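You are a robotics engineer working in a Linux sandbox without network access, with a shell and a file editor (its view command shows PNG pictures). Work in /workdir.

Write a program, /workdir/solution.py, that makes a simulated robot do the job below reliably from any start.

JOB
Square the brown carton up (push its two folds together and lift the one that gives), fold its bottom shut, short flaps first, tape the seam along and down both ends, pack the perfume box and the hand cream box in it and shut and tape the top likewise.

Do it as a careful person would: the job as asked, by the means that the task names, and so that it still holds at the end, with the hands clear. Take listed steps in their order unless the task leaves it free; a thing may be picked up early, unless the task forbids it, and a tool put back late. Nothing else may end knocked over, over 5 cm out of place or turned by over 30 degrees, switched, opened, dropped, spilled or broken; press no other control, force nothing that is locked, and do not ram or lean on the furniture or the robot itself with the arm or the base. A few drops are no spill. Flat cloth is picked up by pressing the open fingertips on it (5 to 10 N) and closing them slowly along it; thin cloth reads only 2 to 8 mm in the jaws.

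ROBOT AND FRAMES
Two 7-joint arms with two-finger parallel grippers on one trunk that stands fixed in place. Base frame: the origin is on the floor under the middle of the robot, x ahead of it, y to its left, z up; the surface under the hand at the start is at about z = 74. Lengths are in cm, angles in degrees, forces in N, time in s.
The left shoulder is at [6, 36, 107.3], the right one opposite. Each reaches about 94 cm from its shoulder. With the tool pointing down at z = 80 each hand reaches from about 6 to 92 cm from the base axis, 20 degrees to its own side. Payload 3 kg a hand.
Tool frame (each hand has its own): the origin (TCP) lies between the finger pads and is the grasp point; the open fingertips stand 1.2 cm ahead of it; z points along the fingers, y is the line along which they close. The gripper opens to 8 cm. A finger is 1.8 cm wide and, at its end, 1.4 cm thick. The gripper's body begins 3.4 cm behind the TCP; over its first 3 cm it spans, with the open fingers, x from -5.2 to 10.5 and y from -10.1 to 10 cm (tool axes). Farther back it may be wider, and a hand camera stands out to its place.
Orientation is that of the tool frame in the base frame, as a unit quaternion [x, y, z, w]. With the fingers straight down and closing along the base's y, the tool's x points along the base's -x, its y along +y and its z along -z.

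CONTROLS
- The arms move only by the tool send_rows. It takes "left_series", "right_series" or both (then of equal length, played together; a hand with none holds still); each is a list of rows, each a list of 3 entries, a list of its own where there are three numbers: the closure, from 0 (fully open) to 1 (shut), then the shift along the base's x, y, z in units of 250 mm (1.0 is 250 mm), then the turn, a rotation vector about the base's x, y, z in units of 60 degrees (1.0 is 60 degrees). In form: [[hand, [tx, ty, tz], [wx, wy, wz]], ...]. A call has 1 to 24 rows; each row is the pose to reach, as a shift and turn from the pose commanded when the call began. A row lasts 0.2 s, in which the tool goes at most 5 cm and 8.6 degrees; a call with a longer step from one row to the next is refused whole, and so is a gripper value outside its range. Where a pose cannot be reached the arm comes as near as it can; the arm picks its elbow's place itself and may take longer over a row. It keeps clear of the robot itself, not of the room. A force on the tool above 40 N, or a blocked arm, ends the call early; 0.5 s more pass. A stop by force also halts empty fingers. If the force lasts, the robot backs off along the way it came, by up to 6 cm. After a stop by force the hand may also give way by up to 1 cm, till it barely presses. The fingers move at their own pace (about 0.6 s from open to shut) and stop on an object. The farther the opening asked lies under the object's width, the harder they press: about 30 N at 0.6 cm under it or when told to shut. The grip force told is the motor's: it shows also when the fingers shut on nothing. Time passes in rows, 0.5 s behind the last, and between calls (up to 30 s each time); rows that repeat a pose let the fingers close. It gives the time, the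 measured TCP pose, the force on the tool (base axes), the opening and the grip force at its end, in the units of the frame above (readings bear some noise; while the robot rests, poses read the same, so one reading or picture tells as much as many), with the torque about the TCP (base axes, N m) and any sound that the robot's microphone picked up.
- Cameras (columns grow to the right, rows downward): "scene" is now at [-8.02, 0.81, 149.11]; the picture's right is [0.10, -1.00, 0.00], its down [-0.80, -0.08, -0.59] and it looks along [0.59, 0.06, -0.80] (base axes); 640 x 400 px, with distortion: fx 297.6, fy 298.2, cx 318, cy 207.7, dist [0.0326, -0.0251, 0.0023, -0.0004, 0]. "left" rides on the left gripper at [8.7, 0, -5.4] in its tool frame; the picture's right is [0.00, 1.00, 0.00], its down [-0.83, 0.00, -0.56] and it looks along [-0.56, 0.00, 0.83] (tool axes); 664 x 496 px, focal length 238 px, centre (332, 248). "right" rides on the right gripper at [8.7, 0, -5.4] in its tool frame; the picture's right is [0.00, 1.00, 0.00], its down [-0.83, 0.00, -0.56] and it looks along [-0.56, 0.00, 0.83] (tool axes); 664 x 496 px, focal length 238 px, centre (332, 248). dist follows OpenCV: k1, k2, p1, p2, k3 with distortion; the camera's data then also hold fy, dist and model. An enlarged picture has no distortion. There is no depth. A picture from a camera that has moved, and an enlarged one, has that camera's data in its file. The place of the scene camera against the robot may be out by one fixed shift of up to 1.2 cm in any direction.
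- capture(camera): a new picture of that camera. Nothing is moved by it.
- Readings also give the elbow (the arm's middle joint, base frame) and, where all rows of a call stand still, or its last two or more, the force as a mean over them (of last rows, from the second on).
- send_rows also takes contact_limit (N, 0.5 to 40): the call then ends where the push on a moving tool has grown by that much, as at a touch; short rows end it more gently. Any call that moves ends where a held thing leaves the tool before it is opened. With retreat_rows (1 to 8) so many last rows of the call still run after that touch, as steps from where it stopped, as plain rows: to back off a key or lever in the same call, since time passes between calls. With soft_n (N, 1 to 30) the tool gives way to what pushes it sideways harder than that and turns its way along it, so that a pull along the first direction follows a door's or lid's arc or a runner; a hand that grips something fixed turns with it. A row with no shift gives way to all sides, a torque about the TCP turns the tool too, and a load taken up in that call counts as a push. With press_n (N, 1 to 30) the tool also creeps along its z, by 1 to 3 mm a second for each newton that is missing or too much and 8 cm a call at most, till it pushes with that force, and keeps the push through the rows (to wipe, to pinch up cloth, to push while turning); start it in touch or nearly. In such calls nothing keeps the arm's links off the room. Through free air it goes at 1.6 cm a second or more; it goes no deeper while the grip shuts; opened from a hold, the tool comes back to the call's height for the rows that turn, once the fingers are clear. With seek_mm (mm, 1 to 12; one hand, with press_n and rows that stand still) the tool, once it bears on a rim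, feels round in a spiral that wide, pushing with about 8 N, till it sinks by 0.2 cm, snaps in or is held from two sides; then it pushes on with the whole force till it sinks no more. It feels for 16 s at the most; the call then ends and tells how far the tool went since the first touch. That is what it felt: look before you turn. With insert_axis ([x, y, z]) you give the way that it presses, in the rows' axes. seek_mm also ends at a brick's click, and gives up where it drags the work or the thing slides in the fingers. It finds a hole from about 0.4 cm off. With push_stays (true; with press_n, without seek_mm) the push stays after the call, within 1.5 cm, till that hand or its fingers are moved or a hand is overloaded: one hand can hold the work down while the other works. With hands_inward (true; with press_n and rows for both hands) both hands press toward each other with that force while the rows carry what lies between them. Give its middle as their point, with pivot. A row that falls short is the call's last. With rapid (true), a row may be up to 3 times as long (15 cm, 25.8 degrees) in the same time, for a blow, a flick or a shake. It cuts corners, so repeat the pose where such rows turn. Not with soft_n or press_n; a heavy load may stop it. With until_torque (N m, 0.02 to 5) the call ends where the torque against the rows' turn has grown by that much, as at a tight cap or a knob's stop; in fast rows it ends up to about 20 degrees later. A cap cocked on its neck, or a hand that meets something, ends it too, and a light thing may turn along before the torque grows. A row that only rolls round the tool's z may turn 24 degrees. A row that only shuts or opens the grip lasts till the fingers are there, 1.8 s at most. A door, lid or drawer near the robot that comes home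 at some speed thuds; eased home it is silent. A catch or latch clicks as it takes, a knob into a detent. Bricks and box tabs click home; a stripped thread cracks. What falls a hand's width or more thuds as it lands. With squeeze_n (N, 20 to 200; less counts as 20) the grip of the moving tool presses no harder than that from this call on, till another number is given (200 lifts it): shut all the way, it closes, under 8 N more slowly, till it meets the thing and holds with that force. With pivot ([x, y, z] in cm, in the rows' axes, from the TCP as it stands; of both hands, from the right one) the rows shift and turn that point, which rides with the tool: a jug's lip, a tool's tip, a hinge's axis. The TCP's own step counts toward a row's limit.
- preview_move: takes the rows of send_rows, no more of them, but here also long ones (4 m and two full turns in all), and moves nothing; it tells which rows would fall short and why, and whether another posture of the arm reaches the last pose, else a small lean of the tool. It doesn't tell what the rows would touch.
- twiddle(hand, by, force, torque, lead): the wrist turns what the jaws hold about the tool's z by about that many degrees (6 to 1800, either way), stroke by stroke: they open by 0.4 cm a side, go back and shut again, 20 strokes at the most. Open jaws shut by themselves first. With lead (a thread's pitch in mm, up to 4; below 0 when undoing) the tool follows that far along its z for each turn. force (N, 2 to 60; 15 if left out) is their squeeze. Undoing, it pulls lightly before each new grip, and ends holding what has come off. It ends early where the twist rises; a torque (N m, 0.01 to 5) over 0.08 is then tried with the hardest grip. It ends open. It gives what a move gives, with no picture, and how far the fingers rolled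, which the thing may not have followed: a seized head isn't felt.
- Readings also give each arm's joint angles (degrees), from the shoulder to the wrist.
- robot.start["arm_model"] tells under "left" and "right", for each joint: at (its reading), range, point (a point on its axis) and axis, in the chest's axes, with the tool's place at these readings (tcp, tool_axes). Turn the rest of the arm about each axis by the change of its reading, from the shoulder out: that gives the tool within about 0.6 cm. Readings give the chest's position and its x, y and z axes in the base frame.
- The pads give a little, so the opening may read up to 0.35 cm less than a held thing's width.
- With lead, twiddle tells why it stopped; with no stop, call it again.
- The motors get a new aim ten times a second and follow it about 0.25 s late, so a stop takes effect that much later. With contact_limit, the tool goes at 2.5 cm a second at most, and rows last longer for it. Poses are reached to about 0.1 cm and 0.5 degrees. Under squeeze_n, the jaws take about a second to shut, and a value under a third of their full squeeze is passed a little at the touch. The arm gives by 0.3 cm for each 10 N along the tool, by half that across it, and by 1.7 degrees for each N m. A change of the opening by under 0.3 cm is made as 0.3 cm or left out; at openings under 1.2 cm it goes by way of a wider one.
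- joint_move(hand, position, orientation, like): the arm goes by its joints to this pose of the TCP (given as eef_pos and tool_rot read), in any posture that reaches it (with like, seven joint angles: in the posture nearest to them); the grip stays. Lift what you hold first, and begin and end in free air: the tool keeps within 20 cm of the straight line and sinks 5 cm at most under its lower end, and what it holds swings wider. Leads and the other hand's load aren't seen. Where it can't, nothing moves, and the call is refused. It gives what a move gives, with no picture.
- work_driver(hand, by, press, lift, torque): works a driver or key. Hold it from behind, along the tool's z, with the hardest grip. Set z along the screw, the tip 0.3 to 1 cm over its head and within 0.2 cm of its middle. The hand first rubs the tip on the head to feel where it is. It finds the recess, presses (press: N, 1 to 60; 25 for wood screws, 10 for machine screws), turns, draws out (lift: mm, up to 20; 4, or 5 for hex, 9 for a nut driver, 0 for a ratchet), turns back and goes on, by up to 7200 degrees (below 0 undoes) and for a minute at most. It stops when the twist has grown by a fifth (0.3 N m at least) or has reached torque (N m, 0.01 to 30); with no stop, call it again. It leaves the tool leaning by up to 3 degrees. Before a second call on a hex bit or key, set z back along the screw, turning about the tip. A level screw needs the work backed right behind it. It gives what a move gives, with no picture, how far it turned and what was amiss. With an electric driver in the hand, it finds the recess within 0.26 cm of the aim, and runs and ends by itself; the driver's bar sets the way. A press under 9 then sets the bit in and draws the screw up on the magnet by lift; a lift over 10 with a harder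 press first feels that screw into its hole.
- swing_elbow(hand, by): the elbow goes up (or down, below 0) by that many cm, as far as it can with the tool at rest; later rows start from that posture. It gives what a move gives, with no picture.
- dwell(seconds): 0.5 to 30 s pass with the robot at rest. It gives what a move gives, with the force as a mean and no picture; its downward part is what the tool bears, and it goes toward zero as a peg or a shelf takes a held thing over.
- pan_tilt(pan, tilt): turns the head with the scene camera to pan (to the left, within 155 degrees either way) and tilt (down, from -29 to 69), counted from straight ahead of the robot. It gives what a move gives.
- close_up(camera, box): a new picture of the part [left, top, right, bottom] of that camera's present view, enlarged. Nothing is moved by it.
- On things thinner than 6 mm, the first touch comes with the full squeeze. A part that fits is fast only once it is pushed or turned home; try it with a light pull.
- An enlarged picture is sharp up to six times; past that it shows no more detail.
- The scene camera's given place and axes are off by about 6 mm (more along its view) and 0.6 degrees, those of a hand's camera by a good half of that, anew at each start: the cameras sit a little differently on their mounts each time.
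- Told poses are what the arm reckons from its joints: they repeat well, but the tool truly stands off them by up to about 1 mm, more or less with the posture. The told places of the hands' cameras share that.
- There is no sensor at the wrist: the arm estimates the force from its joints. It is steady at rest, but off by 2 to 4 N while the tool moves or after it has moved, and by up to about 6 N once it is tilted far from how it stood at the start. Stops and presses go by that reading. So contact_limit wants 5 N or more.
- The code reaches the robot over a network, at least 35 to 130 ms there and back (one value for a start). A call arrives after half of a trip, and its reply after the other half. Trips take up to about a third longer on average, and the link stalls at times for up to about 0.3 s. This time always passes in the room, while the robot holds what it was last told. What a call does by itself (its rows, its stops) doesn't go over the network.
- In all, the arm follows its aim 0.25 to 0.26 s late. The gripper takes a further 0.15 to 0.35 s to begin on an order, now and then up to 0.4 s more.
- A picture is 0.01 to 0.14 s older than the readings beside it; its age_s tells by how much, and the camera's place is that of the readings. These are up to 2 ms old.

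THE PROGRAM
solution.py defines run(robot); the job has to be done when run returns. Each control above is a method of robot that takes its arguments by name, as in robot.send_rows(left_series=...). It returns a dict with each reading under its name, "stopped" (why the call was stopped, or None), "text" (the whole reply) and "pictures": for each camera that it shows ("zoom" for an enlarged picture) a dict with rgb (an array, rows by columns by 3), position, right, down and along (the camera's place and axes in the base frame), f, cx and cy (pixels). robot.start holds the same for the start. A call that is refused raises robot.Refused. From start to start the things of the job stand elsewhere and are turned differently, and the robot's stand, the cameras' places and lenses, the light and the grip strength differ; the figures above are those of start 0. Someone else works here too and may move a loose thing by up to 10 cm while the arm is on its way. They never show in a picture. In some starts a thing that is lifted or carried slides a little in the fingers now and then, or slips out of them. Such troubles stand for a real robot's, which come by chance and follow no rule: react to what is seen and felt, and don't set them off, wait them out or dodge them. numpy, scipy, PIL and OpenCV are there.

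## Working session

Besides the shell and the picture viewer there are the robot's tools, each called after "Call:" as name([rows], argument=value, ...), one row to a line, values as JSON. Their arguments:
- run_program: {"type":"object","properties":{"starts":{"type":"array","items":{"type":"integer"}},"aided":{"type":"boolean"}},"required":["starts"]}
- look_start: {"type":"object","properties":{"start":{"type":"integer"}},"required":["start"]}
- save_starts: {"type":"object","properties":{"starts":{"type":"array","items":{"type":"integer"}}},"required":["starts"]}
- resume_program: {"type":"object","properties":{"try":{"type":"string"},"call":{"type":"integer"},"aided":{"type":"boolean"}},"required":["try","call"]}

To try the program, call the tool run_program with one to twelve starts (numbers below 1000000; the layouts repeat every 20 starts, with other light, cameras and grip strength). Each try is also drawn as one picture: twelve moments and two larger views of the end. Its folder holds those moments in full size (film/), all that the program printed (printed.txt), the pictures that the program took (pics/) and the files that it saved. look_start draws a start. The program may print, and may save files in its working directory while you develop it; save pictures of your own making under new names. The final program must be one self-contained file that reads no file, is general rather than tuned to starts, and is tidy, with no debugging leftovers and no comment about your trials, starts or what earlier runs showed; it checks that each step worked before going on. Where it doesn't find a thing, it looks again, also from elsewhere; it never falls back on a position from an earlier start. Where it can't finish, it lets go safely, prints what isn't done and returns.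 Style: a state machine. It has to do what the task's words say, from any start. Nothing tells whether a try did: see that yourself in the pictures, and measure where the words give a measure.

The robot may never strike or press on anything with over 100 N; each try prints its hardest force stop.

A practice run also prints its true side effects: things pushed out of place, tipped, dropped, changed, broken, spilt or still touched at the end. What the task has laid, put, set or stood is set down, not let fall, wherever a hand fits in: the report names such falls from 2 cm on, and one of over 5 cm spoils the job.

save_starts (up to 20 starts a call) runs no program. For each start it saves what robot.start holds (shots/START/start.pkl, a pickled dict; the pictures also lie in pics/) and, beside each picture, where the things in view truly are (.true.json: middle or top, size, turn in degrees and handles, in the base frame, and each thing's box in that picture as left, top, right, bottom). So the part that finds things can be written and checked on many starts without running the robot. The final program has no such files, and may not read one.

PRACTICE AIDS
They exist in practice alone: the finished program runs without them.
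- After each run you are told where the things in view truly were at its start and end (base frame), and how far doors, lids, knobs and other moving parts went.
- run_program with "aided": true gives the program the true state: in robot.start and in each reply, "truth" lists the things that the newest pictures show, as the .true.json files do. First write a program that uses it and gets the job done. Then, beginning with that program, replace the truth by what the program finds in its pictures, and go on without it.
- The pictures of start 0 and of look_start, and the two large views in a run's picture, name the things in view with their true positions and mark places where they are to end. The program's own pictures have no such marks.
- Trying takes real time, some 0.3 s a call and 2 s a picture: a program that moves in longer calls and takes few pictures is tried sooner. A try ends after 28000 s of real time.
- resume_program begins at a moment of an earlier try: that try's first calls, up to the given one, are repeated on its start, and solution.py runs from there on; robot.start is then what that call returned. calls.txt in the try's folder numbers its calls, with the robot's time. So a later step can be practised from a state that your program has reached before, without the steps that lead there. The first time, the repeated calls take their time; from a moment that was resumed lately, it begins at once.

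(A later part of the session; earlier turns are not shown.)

View /workdir/dev/a.png

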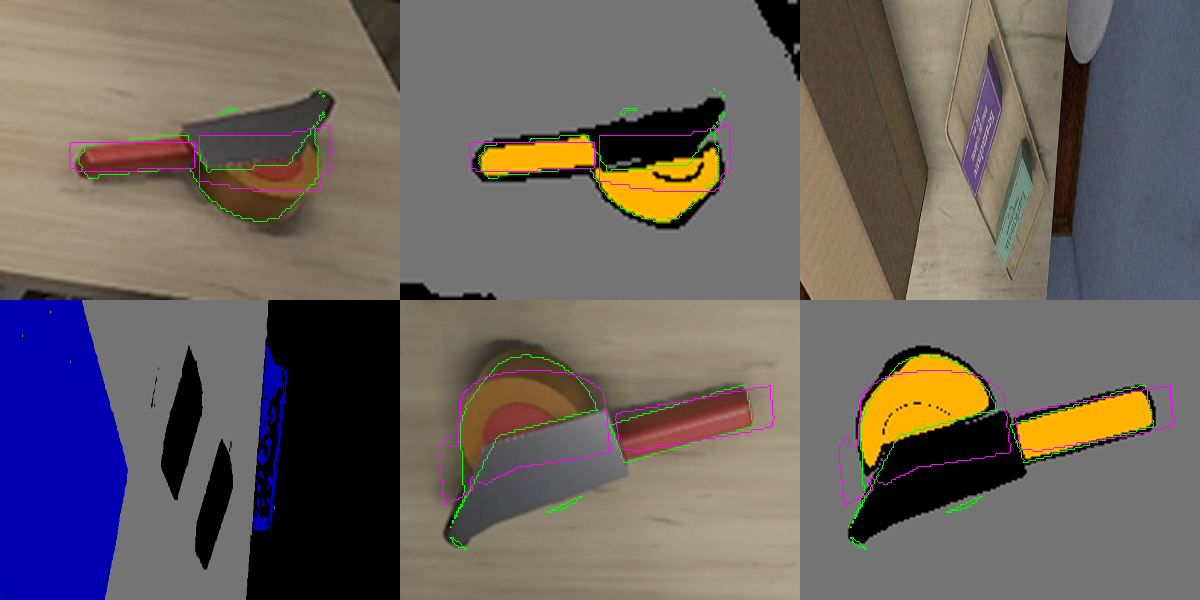

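```bash
cd /workdir; wc -l dev/src/*; cat dev/src/35_eyes.py
```

```text
  282 dev/src/10_base.py
  246 dev/src/20_vision.py
  322 dev/src/30_poses.py
  157 dev/src/35_eyes.py
   94 dev/src/38_roller.py
  558 dev/src/40_job.py
   93 dev/src/dev_tail.py
   65 dev/src/truth_eyes.py
 1817 total


# ---------------------------------------------------------------- looking

Sight = namedtuple('Sight', 'kind spot view')


class Eyes:
    """Takes the pictures and finds the things in them."""

    def __init__(self, robot):
        self.robot = robot
        self.head = robot.start['head pan, tilt']
        self.tints, self.shift = {}, np.zeros(3)
        self.overview, self.top = None, True

    def take(self, camera, points=None):
        """A new view; that of the scene camera is enlarged round the points, if any are given."""
        if camera in HANDS:
            view = View(self.robot.capture(camera=camera)['pictures'][camera])
        else:
            box = SCENE_BOX
            if points is not None:
                pixels = self.overview.pixels(points)[0]
                box = np.r_[np.clip(pixels.min(0) - 40, 0, box[2:] - 80), np.clip(pixels.max(0) + 40, 80, box[2:])]
            picture = self.robot.close_up(camera=camera, box=[int(v) for v in box])['pictures']['zoom']
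            view = View(picture, shift=self.shift)
        if camera not in self.tints:
            self.tints[camera] = commonest_tint(view)
        view.tint = self.tints[camera]
        return view

    def lookouts(self, carton):
        """Views of the whole table: from all cameras together, from each alone, and with the head turned."""
        table = PLAN[cv2.erode(self.top.astype(np.uint8), np.ones((7, 19))) > 0][::7]
        views = [self.take(camera).only_on(table, carton) for camera in ('scene',) + HANDS]
        yield views
        yield from ([view] for view in views)
        pan, tilt = self.head
        for aside in (-30, 30):
            self.robot.pan_tilt(pan=pan + aside, tilt=tilt)
            view = self.take('scene').only_on(table, carton)
            self.robot.pan_tilt(pan=pan, tilt=tilt)
            yield [view]

    def survey(self):
        """The table's near edge and the spots of the leaflet, the goods, the gun and the flat carton."""
        self.tints, self.shift = {}, np.zeros(3)
        self.overview, views = self.take('scene'), [self.take(hand) for hand in HANDS]
        edge, self.top = table_top(self.overview)
        leaflet = leaflet_foot(self.overview, self.top, edge)
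        things = {name: (self.box(name), box_model(name)) for name in GOODS}
        things.update(gun=(self.gun().spot, gun_model()), carton=(self.flat(), flat_model()))
        closer = {name: self.near(views, name, model, spot) for name, (spot, model) in things.items()}
        self.calibrate(closer['carton'], things['carton'][0], 3.5)
        spots = {name: closer[name] or Spot(*(spot.at() + self.shift)[:2], spot.yaw) for name, (spot, _) in things.items()}
        gun, flat = spots.pop('gun'), spots.pop('carton')
        return edge + self.shift[0], leaflet, spots, gun, flat

    def best(self, views, colour, models, guesses, witnesses=(), slack=1.0):
        """Which of the models matches best, and where; None if none does. Witnesses only help to choose."""
        match, jury = Match(views, colour), Match([*views, *witnesses], colour)
        spots = {kind: match.fit(model, guesses[kind]) for kind, model in models.items() if guesses[kind]}
        solids = {kind: placed(models[kind], spot) for kind, spot in spots.items() if self.on_table(spot)}
        kind = max(solids, key=lambda kind: jury.merit(solids[kind]), default=None)
        return Sight(kind, spots[kind], views[0]) if solids and match.accepts(solids[kind], slack) else None

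    def on_table(self, spot):
        return np.any(self.top & (np.linalg.norm(PLAN - spot.at(), axis=-1) < 1))

    def search(self, name, colour, models, yaws, carton=()):
        """Find a thing anywhere on the table, in any of its models and near any of the yaws."""
        for views in self.lookouts(carton):
            guesses = {kind: [Spot(*PLAN[patch].mean(0)[:2], yaw) for view in views
                              for patch in patches(view, colour, np.vstack(model)[:, 2].mean(), self.top) for yaw in yaws]
                       for kind, model in models.items()}
            sight = self.best(views, colour, models, guesses)
            if sight:
                return sight
        raise Trouble('the %s is nowhere to be seen' % name)

    def near(self, views, colour, model, guess):
        """Where a thing is that was last known at the guess; None if it isn't thereabouts."""
        sight = self.best(views, colour, {0: model}, {0: [guess]}, slack=1.7)
        return sight and sight.spot

    def flat(self):
        """Find the flat carton; its spot points from the short wall on top toward the long one."""
        rough = self.search('carton', 'card', {0: flat_model()}, range(0, 180, 30)).spot
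        view = self.take('scene', outline(rough, FLAT_HALF, OPEN_END))
        spot = self.near([view], 'card', flat_model(), rough) or rough
        return max(spot, spot.moved(yaw=180), key=lambda spot: slot_contrast(view, spot))

    def from_hands(self, hands, name, model, guess):
        """Where the hands' cameras see a thing that should be at the guess."""
        spot = self.near([self.take(hand) for hand in hands], name, model, guess)
        if not (spot and spot.near(guess, 6, 25)):
            raise Trouble('the %s is not where it should be' % name)
        return spot

    def calibrate(self, true, seen, doubt):
        """Correct the scene camera's place by a thing whose true place is known, unless they differ too much."""
        agree = bool(true) and true.near(seen, doubt, 6)
        if agree:
            self.shift = self.shift + true.at() - seen.at()
        return agree

    def gun(self, carton=()):
        """How far the tape gun is rolled over, and its spot."""
        models = {roll: gun_model(roll) for roll in range(-135, 181, 45)}
        return self.search('tape gun', 'gun', models, range(0, 360, 15), carton)

    def box(self, name, carton=()):
        rough = self.search(name, name, {0: box_model(name)}, range(0, 180, 45), carton).spot
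        return self.near([self.take('scene', outline(rough, 1, 1))], name, box_model(name), rough) or rough

    def carton(self, expected):
        """Which of the expected stages the carton is in, and where; each is given with its likely spot."""
        models = {stage: carton_model(*stage) for stage in expected}
        view = self.take('scene', np.vstack([np.vstack(placed(models[stage], spot)) for stage, spot in expected.items()]))
        guesses = {stage: [spot.moved(yaw=yaw) for yaw in (0, -30, 30)] for stage, spot in expected.items()}
        yaws = [spot.yaw + yaw for spot in expected.values() for yaw in (0, -45, 45)]
        witnesses = [self.take(hand) for hand in HANDS if len({stage.stance for stage in expected}) > 1]
        return (self.best([view], 'carton', models, guesses, witnesses)
                or self.search('carton', 'carton', models, yaws))


def wall_angle(view, tube):
    """The angle at which the lying carton's short walls stand, and its spot."""
    match = Match([view], 'carton')

    def merit(values):
        return match.merit(placed(tube_model(values[3]), Spot(*values[:3])))
    *spot, angle = max((climb(merit, [*tube, angle], (1, 1, 3, 6), 4) for angle in (30, 60, 90)), key=merit)
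    return angle, Spot(*spot)


def short_flap_angles(view, spot, middle):
    """Where the lit side edges of the folded short flaps stand out against the far wall's inside."""
    angles, found = np.arange(40, 115, 2), []
    for outward in (0, 180):
        def contrast(angle):
            side = (WIDTH / 2 - 0.3) * (1 if outward == 0 else -1)
            edge = placed([flap_points(outward, angle, np.linspace(3, 7, 12), [side], middle)], spot)[0]
            return np.nanmean(view.sample(view.light, edge - 0.5 * spot.across) - view.sample(view.light, edge + 0.5 * Z))
        contrasts = np.nan_to_num([contrast(angle) for angle in angles])
        found.append(angles[contrasts >= contrasts.max() - 0.2 * abs(contrasts.max())].mean())
    return found


def tape_points(spot, top):
    """Points that the tape must cover: on the seam, the near wall and the far wall."""
    sides = (-0.5, 0, 0.5)
    seam = [spot.at(along, across, top) for along in np.linspace(-10, 10, 21) for across in sides]
    near, far = ([spot.at(end * HALF_LENGTH, across, top - depth) for depth in np.linspace(1.3, 5.3, 11)
                  for across in sides] for end in (1, -1))
    return np.array(seam), np.array(near), np.array(far)
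```

```bash
cd /workdir; cat dev/src/10_base.py
```

```text
"""Erect the brown carton, tape its bottom, pack two boxes and tape its top.

Lengths are in cm and angles in degrees, all in the base frame. The job runs as a
state machine (class Job); every state looks at its result before the next begins.
"""
import itertools
import math
from collections import Counter, namedtuple
from contextlib import suppress

import cv2
import numpy as np
from scipy.ndimage import minimum_filter
from scipy.spatial.transform import Rotation
from scipy.stats import theilslopes

X, Y, Z = np.eye(3)
HANDS = ('left', 'right')
SIDE = {'left': -1, 'right': 1}
SHOULDER = {'left': np.array([6.0, 36.0, 107.3]), 'right': np.array([6.0, -36.0, 107.3])}
TABLE = 74.0

# The carton. Its creases lie on the inner faces of the card.
LENGTH, WIDTH, CARD, FLAP = 22.0, 15.0, 0.36, 7.55
LONG_WALL, SHORT_WALL = 9.6, 8.8
HALF_LENGTH, HALF_WIDTH = LENGTH / 2 + CARD, WIDTH / 2 + CARD
OPEN_END = LONG_WALL / 2 + FLAP     # from the middle of the walls to the flaps' free edges
SHUT_END = LONG_WALL / 2 + 0.2      # ... and to the outside of shut flaps
FLAT_HALF = (LENGTH + WIDTH) / 2
MIDDLE_HEIGHT = {'bottom up': OPEN_END, 'upright': SHUT_END}

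# How the carton stands, and how far the short and the long flaps of its upper end lean inward.
# While it is flat or lying, short is the angle of its short walls.
Stage = namedtuple('Stage', 'stance short long')
FLAT = Stage('flat', 2, 0)
FOLDED, CREASED, SPREAD = 92, 50, -50

# The goods, in the order in which they are stacked, and the tray under them.
GOODS = {'perfume box': (11.5, 5.0, 3.8), 'hand cream box': (12.5, 4.2, 3.4)}
TRAY_SIZE, TRAY_FLOOR = (27.0, 17.0, 1.2), TABLE + 0.5

# The tape gun in its own frame: x toward the nose, z along the roll's axle.
GUN_ROLL, GUN_ROLL_RADIUS = np.array([3.6, 0.8, 0.0]), 5.45
GUN_ROLLER, GUN_ROLLER_RADIUS = np.array([14.15, -5.05, 0.0]), 1.2
GUN_GRIP = np.array([-3.8, -1.6, 0.0])
GUN_HANDLE, GUN_HANDLE_X = 2.25, (-15.3, -2.5)
GUN_PLATE = [(-4.0, 2.5), (5.0, 2.8), (14.8, -4.0), (14.0, -6.0), (-4.0, -2.8)]
GUN_TAPE = [[(8.2, 3.7), (13.2, -4.3)], [(15.0, -4.2), (13.0, -2.4)]]
GUN_NOSE, GUN_HEIGHT = 15.35, 5.8

TIP, PAD = 1.1, 0.85                # the fingertip's edges lie at tool z = TIP, x = +-PAD
WRIST = 20.7                        # ... and the wrist joint this far behind the TCP


class Trouble(Exception):
    """A step did not go as planned."""


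# ---------------------------------------------------------------- geometry

def heading(yaw):
    return np.array([math.cos(math.radians(yaw)), math.sin(math.radians(yaw)), 0.0])


def yaw_of(vector):
    return math.degrees(math.atan2(vector[1], vector[0]))


def wrap(angle, period=360.0):
    return (angle + period / 2) % period - period / 2


def turn(axis, angle):
    return Rotation.from_rotvec(np.asarray(axis) * math.radians(angle)).as_matrix()


def rotation_vector(R):
    return np.degrees(Rotation.from_matrix(R).as_rotvec())


def tool(camera_yaw, lean_yaw=0.0, lean=0.0):
    """The tool pointing down, its camera toward one yaw and its top leaning toward another."""
    x = heading(camera_yaw)
    return turn(heading(lean_yaw + 90), lean) @ np.column_stack([x, np.cross(x, Z), -Z])


class Pose(namedtuple('Pose', 'p R')):
    def by(self, shift):
        return Pose(self.p + shift, self.R)

    def up(self, height):
        return self.by(Z * height)

    def at_height(self, z):
        return self.up(z - self.p[2])


class Spot(namedtuple('Spot', 'x y yaw')):
    """A place and a direction on the table."""

    @property
    def along(self):
        return heading(self.yaw)

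    @property
    def across(self):
        return heading(self.yaw + 90)

    def at(self, along=0.0, across=0.0, z=TABLE):
        return np.array([self.x, self.y, z]) + self.along * along + self.across * across

    def moved(self, along=0.0, across=0.0, yaw=0.0):
        return Spot(*self.at(along, across)[:2], self.yaw + yaw)

    def toward(self, other, share):
        return Spot(*(np.array(self) + (np.array(other) - np.array(self)) * share))

    def facing(self, yaw, period=180.0):
        """The same thing, described by its direction nearest to this yaw."""
        return Spot(self.x, self.y, yaw + wrap(self.yaw - yaw, period))

    def distance(self, other):
        return math.hypot(self.x - other.x, self.y - other.y)

    def near(self, other, distance, angle):
        return self.distance(other) <= distance and abs(wrap(self.yaw - other.yaw)) <= angle


# ---------------------------------------------------------------- arms

def in_reach(hand, pose):
    """Whether the wrist stays within the length of the arm from the shoulder."""
    arm = pose.p - WRIST * pose.R[:, 2] - SHOULDER[hand]
    along = arm @ pose.R[:, 2]
    return math.hypot(along, math.sqrt(arm @ arm - along ** 2) - 8.8) < 70


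class Leg:
    """The straight way between two poses; a wide swivel goes the way round that the wrist allows."""

    MIDDLE_YAW = {'left': 110, 'right': 230}

    def __init__(self, hand, start, end):
        first, last = (wrap(yaw_of(pose.R[:, 0]) - self.MIDDLE_YAW[hand]) for pose in (start, end))
        pointing_down = max(start.R[2, 2], end.R[2, 2]) < -0.7
        self.start, self.shift = start, end.p - start.p
        self.swivel = last - first if pointing_down and abs(last - first) > 120 else 0.0
        self.spin = rotation_vector(turn(Z, -self.swivel) @ end.R @ start.R.T)

    def rows_needed(self, step):
        return max(1, math.ceil(np.linalg.norm(self.shift) / step - 1e-6),
                   math.ceil((abs(self.swivel) + np.linalg.norm(self.spin)) / 8 - 1e-6))

    def pose(self, share):
        return Pose(self.start.p + self.shift * share,
                    turn(Z, self.swivel * share) @ turn(self.spin, share) @ self.start.R)


class Arms:
    """Turns lists of poses into calls of the robot and keeps track of what it was told."""

    PARK = {'left': Pose(np.array([45.0, 26.0, 110.0]), tool(180, 180, 10)),
            'right': Pose(np.array([45.0, -44.0, 110.0]), tool(180, 180, 10))}
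    PARK_JOINTS = {'left': [2.6, -33.1, 11.4, 145.7, 6.7, 66.9, 9.6],
                   'right': [-8.3, -33.4, -3.8, 146.5, -2.2, 66.8, -10.5]}
    CLEAR_HEIGHT = 107.0

    def __init__(self, robot):
        self.robot = robot
        self.reply = robot.start
        self.aim = {hand: self.pose(hand) for hand in HANDS}
        self.closure = {hand: min(1.0, max(0.0, 1 - self.opening(hand) / 8)) for hand in HANDS}
        self.sounds = ''

    def pose(self, hand):
        return Pose(np.array(self.reply[hand + '_eef_pos'], float),
                    Rotation.from_quat(self.reply[hand + '_tool_rot']).as_matrix())

    def opening(self, hand):
        return self.reply[hand + '_grip_width']

    def holds(self, hand):
        return self.closure[hand] == 1 and 1.5 < self.opening(hand) < 6

    def sync(self, *hands):
        for hand in hands or HANDS:
            self.aim[hand] = self.pose(hand)

    def call(self, control, **arguments):
        try:
            self.reply = getattr(self.robot, control)(**arguments)
        except self.robot.Refused as refusal:
            raise Trouble('%s was refused: %s' % (control, refusal))
        self.sounds += ' '.join(line for line in self.reply['text'].split('\n') if 'heard' in line)
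        return self.reply['stopped']

    def heard(self, sound):
        """Whether this sound came since the last time of asking."""
        sounds, self.sounds = self.sounds, ''
        return sound in sounds

    def play(self, paths, step=4.5, hold=0, **options):
        """Move the hands together through their lists of poses; True if a touch ended the move."""
        rows = {hand: [self.aim[hand]] for hand in paths}
        for poses in zip(*paths.values()):
            legs = {hand: Leg(hand, rows[hand][-1], pose) for hand, pose in zip(paths, poses)}
            count = max(leg.rows_needed(step) for leg in legs.values())
            for hand, leg in legs.items():
                rows[hand] += [leg.pose(k / count) for k in range(1, count + 1)]
        rows = {hand: poses[1:] + poses[-1:] * hold for hand, poses in rows.items()}
        for first in range(0, max(map(len, rows.values())), 24):
            if self.send({hand: rows[hand][first:first + 24] for hand in paths}, options):
                return True
        return False

    def send(self, rows, options):
        series = {hand + '_series': [[float(self.closure[hand]), ((p - self.aim[hand].p) / 25).tolist(),
                                      (rotation_vector(R @ self.aim[hand].R.T) / 60).tolist()]
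                                     for p, R in poses] for hand, poses in rows.items()}
        stopped = self.call('send_rows', **series, **options)
        for hand in set(HANDS) - set(rows):
            self.sync(hand)
        if stopped:
            self.sync(*rows)
            if 'as much as was asked' in stopped:
                return True
            raise Trouble(stopped)
        for hand, poses in rows.items():
            self.aim[hand], pose = poses[-1], self.pose(hand)
            if 'press_n' in options:
                self.sync(hand)
            elif (np.linalg.norm(pose.p - poses[-1].p) > 1.6
                  or np.linalg.norm(rotation_vector(pose.R @ poses[-1].R.T)) > 5):
                self.sync(*rows)
                raise Trouble('the %s hand did not reach its pose' % hand)
        return False

    def move(self, hand, poses, brace=False, **options):
        """Move one hand; with brace the other keeps pushing as it does."""
        paths = {hand: poses}
        if brace:
            other = HANDS[hand == 'left']
            paths[other] = [self.aim[other]] * len(poses)
        return self.play(paths, **options)

    def both(self, pose_of, ways, **options):
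        """Move both hands through pose_of(hand, *way) for each way."""
        return self.play({hand: [pose_of(hand, *way) for way in ways] for hand in HANDS}, **options)

    def grip(self, hand, closure, **options):
        self.closure[hand] = closure
        self.move(hand, [self.aim[hand]], hold=6, **options)

    def touch(self, hand, direction, reach, step=0.06):
        """Feel slowly along a direction; True if something was met. The first stop may be the force reading's whim."""
        goal = self.aim[hand].by(direction * reach)
        return all(self.move(hand, [goal], step=step, contact_limit=5) for _ in range(2))

    def ease(self, hand, poses):
        """Go slowly through poses near things, where nothing should be met."""
        if self.move(hand, poses, step=0.5, hold=1, contact_limit=12):
            raise Trouble('the %s hand met something on its way' % hand)

    def park(self, *hands):
        """Lift the hands clear and bring the arms to their resting posture, out of the scene's view."""
        hands = hands or HANDS
        paths = {}
        for hand in hands:
            lifted, goal = self.aim[hand].at_height(max(self.aim[hand].p[2], self.CLEAR_HEIGHT)), self.PARK[hand].p
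            paths[hand] = [lifted, lifted.by(0.2 * (goal - lifted.p))]
        with suppress(Trouble):
            self.play(paths)
        for hand in hands:
            if self.aim[hand].p[2] < self.CLEAR_HEIGHT - 8:
                raise Trouble('the %s hand could not be lifted clear' % hand)
            self.swing(hand, self.PARK[hand], self.PARK_JOINTS[hand])

    def swing(self, hand, pose, joints):
        """Go through free air to a pose, in the posture nearest to these joint angles."""
        self.call('joint_move', hand=hand, position=pose.p.tolist(), like=joints,
                  orientation=Rotation.from_matrix(pose.R).as_quat().tolist())
        self.sync(hand)
```

```bash
cd /workdir; cat dev/src/20_vision.py
```

```text
# ---------------------------------------------------------------- what things look like
# A model is a list of convex solids, each given by points in the frame of the thing's spot.

class Screen(np.ndarray):
    """The corners of a sheet of no telling colour; it hides the solids from where the corners run anticlockwise."""


def block(xs, ys, zs):
    return np.array([[x, y, z] for x in xs for y in ys for z in zs], float)


def flat_model():
    return [block(np.linspace(-FLAT_HALF, FLAT_HALF, 21), (-OPEN_END, OPEN_END), (0.2, 1.05))]


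def tube_model(angle):
    """The carton lying on a long wall, its short walls standing at this angle."""
    wall = block((-HALF_LENGTH, HALF_LENGTH), (-OPEN_END, OPEN_END), [0])
    rise = heading(angle) * (WIDTH + CARD)
    return [np.vstack([wall, wall + [rise[0], 0, rise[1] + CARD]])]


def flap_points(outward, angle, radii, sideways, middle):
    """Points on the outer face of an upper flap; outward is its wall's direction from the middle."""
    half, wall = (HALF_WIDTH, LONG_WALL) if outward % 180 else (HALF_LENGTH, SHORT_WALL)
    points = block([CARD / 2], sideways, radii) @ turn(Y, -angle).T + [half - CARD / 2, 0, middle + wall / 2]
    return points @ turn(Z, outward).T


def carton_model(stance, short, long):
    """The carton with the flaps of its upper end leaning inward by these angles."""
    if stance == 'flat':
        return flat_model()
    if stance == 'lying':
        return tube_model(short)
    if stance == 'on end':
        return [block((-SHUT_END, OPEN_END - 0.2), (-HALF_WIDTH, HALF_WIDTH), (0, 2 * HALF_LENGTH))]
    middle = MIDDLE_HEIGHT[stance]
    solids = [block((-HALF_LENGTH, HALF_LENGTH), (-HALF_WIDTH, HALF_WIDTH), (0, middle + SHORT_WALL / 2 + 0.2))]
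    for outward, angle, half in ((0, short, WIDTH / 2), (180, short, WIDTH / 2),
                                 (90, long, LENGTH / 2), (270, long, LENGTH / 2)):
        solids.append(flap_points(outward, angle, (-0.3, FLAP), (-half, half), middle))
    return solids


def cylinder(centre, radius, half_height):
    return np.array([centre + heading(a) * radius + Z * z for a in range(0, 360, 15) for z in (-half_height, half_height)])


def gun_model(roll=0):
    """The tape gun on the table, rolled about its length; on edge it rests on the end of its handle."""
    solids = [cylinder(GUN_ROLL, GUN_ROLL_RADIUS, 2.4), cylinder(GUN_ROLLER, GUN_ROLLER_RADIUS, 2.2),
              *(np.array([(x, y, z) for x, y in strip for z in (-2.4, 2.4)]) for strip in GUN_TAPE),
              block(np.linspace(*GUN_HANDLE_X, 9), GUN_GRIP[1] + np.array([-0.5, 0.5]) * GUN_HANDLE, (-1.15, 1.15)),
              np.array([(x, y, -2.6) for x, y in GUN_PLATE]).view(Screen)]
    R = turn(Y, -np.interp(roll, [-180, -90, 0, 90, 180], [0, 19.5, 0, 6.9, 0])) @ turn(X, roll)
    foot = (np.vstack(solids) @ R[2]).min() - 0.3 * abs(R[2, 2])
    return [points @ R.T - Z * foot for points in solids]


def box_model(name, floor=TRAY_FLOOR - TABLE):
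    length, width, height = GOODS[name]
    return [block(np.linspace(-length / 2, length / 2, 7), (-width / 2, width / 2), (floor, floor + height))]


def placed(model, spot):
    R = turn(Z, spot.yaw)
    return [points @ R.T + spot.at() for points in model]


# Ranges of log(R / G) and log(G / B), counted from those of the bare table.
COLOURS = {'table': [(-0.035, 0.03, -0.1, 0.1)],
           'wood': [(-0.04, 0.07, -0.15, 0.15)],
           'card': [(0.075, 0.27, -0.12, 0.3)],
           'tape': [(0.15, 0.6, 0.33, 2.0)],
           'handle': [(0.5, 3.0, -0.7, 0.3)],
           'paper': [(-0.2, -0.045, -0.35, -0.03)],
           'perfume box': [(-0.04, 0.45, -1.6, -0.25)],
           'hand cream box': [(-1.0, -0.19, -0.3, 0.05)]}
COLOURS['carton'] = COLOURS['card'] + COLOURS['tape']
COLOURS['gun'] = COLOURS['handle'] + COLOURS['tape']


# ---------------------------------------------------------------- pictures

class View:
    """One picture without distortion, with its camera and its colours."""

    def __init__(self, picture, tint=(0.0, 0.0), shift=0.0):
        self.position = picture['position'] + shift
        self.axes = np.column_stack([picture[axis] for axis in ('right', 'down', 'along')])
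        self.focal, self.centre = picture['f'], np.array([picture['cx'], picture['cy']])
        logs = np.log(cv2.GaussianBlur(picture['rgb'].astype(np.float32), (0, 0), 1.2) + 2)
        self.light, self.chroma, self.tint = logs[..., 1], logs[..., :2] - logs[..., 1:], tint
        self.hidden = np.zeros(self.light.shape, bool)

    def mask(self, colour):
        red, yellow = np.moveaxis(self.chroma - self.tint, -1, 0)
        ranges = [(a < red) & (red < b) & (c < yellow) & (yellow < d) for a, b, c, d in COLOURS[colour]]
        return np.any(ranges, 0) & ~self.hidden

    def only_on(self, table, carton):
        """Leave out of account what may look like the gun: the floor round the table, and the carton."""
        covered = cv2.dilate(self.silhouette(carton), np.ones((7, 7), np.uint8)) > 0
        self.hidden = covered & self.mask('carton') | (self.silhouette([table]) == 0) & self.mask('gun')
        return self

    def pixels(self, points):
        """Where the points appear, and which of them lie before the camera."""
        local = (points - self.position) @ self.axes
        return self.centre + self.focal * local[..., :2] / np.maximum(local[..., 2:], 0.5), local[..., 2] > 0.5

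    def sample(self, image, points):
        """The image's values at the points; nan where they are out of view."""
        pixels, before = self.pixels(points)
        column, row = np.moveaxis(np.rint(pixels).astype(int), -1, 0)
        seen = before & (column >= 0) & (column < image.shape[1]) & (row >= 0) & (row < image.shape[0])
        values = image[row * seen, column * seen].astype(float)
        values[~seen] = np.nan
        return values

    def share(self, colour, points):
        return np.mean(self.sample(self.mask(colour), points) == 1)

    def silhouette(self, solids):
        canvas = np.zeros(self.light.shape, np.uint8)
        for points in solids:
            pixels, before = self.pixels(points)
            solid = not isinstance(points, Screen)
            if before.sum() > 2 and (solid or np.linalg.det(points[:3] - self.position) < 0):
                cv2.fillConvexPoly(canvas, cv2.convexHull(np.int32(pixels[before] * 16)), int(solid), shift=4)
        return canvas


def climb(merit, start, steps, levels):
    """The values near start with the highest merit, found by steps that halve."""
    best, top = np.array(start, float), merit(start)
    ways = np.array(list(itertools.product((0, 1, -1), repeat=len(steps))))[1:]
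    for level in range(levels):
        gained = True
        while gained:
            gained = False
            for move in ways * steps / 2 ** level:
                value = merit(best + move)
                if value > top:
                    best, top, gained = best + move, value, True
    return best


class Match:
    """How well the silhouettes of models cover one colour in some views."""

    def __init__(self, views, colour):
        self.views, self.masks = views, [view.mask(colour) for view in views]
        self.bare = [view.mask('wood') for view in views]
        self.scores = [np.select([mask, bare, view.hidden], [1, -1, 0], -0.5).astype(np.float32)
                       for view, mask, bare in zip(views, self.masks, self.bare)]

    def merit(self, solids):
        return sum(cv2.sumElems(cv2.copyTo(score, view.silhouette(solids)))[0]
                   for view, score in zip(self.views, self.scores))

    def faults(self, solids):
        """The shares of the silhouettes that lack the colour, that show wood, and of their rims that have it."""
        counts = np.zeros(5)
        for view, mask, bare in zip(self.views, self.masks, self.bare):
            inside = view.silhouette(solids)
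            width = 2 * int(0.04 * math.sqrt(inside.sum())) + 3
            rim = cv2.dilate(inside, np.ones((width, width), np.uint8)) > inside
            excused = 0.8 * (inside & view.hidden).sum()
            counts += [inside.sum() - excused, (inside > mask).sum() - excused, (inside & bare).sum(),
                       rim.sum(), (rim & mask).sum()]
        area, lacking, wood, rim, spilt = counts + 1
        return lacking / area, wood / area, spilt / rim

    def accepts(self, solids, slack):
        lacking, wood, spilt = self.faults(solids)
        return lacking < 0.5 and wood < 0.14 * slack and spilt < 0.4 * slack

    def fit(self, model, guesses):
        """The spot near one of the guesses at which the model matches best."""
        def merit(values):
            return self.merit(placed(model, Spot(*values)))
        rough = [climb(merit, guess, (2, 2, 8), 2) for guess in sorted(guesses, key=merit)[-6:]]
        return Spot(*climb(merit, max(rough, key=merit), (1, 1, 4), 5))


# ---------------------------------------------------------------- reading the table

SCENE_BOX = np.array([0, 0, 640, 400])
CELL = 0.5
PLAN = np.stack(np.meshgrid(np.arange(15, 130, CELL), np.arange(-95, 55, CELL), [TABLE], indexing='ij'), -1)[:, :, 0]


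def commonest_tint(view):
    """The colour of the bare table: the commonest one on its plane."""
    chroma = view.sample(view.chroma, PLAN[40:180, 40:-30]).reshape(-1, 2)
    counts, reds, yellows = np.histogram2d(*chroma[~np.isnan(chroma[:, 0])].T, 200, [(-0.4, 0.6), (-0.25, 0.75)])
    red, yellow = np.unravel_index(cv2.GaussianBlur(counts, (0, 0), 3).argmax(), counts.shape)
    return np.array([reds[red:red + 2].mean(), yellows[yellow:yellow + 2].mean()])


def patches(view, colour, height=0.0, within=True, gap=1):
    """The largest connected patches of a colour on the table's plan, across gaps of so many cells."""
    mask = ((view.sample(view.mask(colour), PLAN + Z * height) == 1) & within).astype(np.uint8)
    for operation, size in ((cv2.MORPH_CLOSE, gap), (cv2.MORPH_OPEN, 3)):
        mask = cv2.morphologyEx(mask, operation, np.ones((size, size)))
    _, labels, stats, _ = cv2.connectedComponentsWithStats(mask)
    return [labels == label for label in 1 + np.argsort(-stats[1:, cv2.CC_STAT_AREA])[:3]]


def table_top(view):
    """How far ahead the table top begins, past its dark front face, and the plan's cells that it covers."""
    wood = patches(view, 'wood')
    if not wood:
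        raise Trouble('the table is not in view')
    strip = PLAN[:, np.abs(PLAN[0, :, 1]) < 36]
    covered = (view.sample(view.mask('wood') | view.mask('card'), strip) == 1).mean(1) > 0.6
    first = np.convolve(covered, np.ones(12), 'valid').argmax()
    light = np.median(np.nan_to_num(view.sample(view.light, strip[first:first + 16])), 1)
    edge = strip[first + 1 + np.argmax(light[2:] - light[:-2]), 0, 0]
    hull = cv2.convexHull(cv2.findNonZero(wood[0].astype(np.uint8)))
    return edge, (cv2.fillConvexPoly(np.zeros(PLAN.shape[:2], np.uint8), hull, 1) > 0) & (PLAN[..., 0] > edge - 1)


def leaflet_foot(view, top, edge):
    """The middle of the standing leaflet's front edge, facing away from the robot."""
    found = patches(view, 'paper', within=top & np.all(np.abs(PLAN - [edge + 52, -15, TABLE]) < [15, 38, 1], -1), gap=9)
    if not found:
        return None
    columns = np.flatnonzero(found[0].any(0))
    foot = PLAN[found[0].argmax(0)[columns], columns]
    foot = foot[len(foot) // 4:-len(foot) // 4]
    slope, offset = theilslopes(foot[:, 0], foot[:, 1], method='joint')[:2]
    y = foot[:, 1].mean()
    return Spot(offset + slope * y, y, -math.degrees(math.atan(slope)))


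def slot_contrast(view, flat):
    """How clearly the slots between the flaps show where they lie if the short wall is on the left."""
    lines = np.array([[flat.at(WIDTH - FLAT_HALF + along, across, TABLE + 1.0)
                       for across in np.r_[-11.5:-5.5:0.25, 5.5:11.5:0.25]] for along in np.arange(-1.5, 1.6, 0.1)])
    light = np.nan_to_num(view.sample(view.light, lines)).mean(1)
    return np.median(light) - light.min()
```

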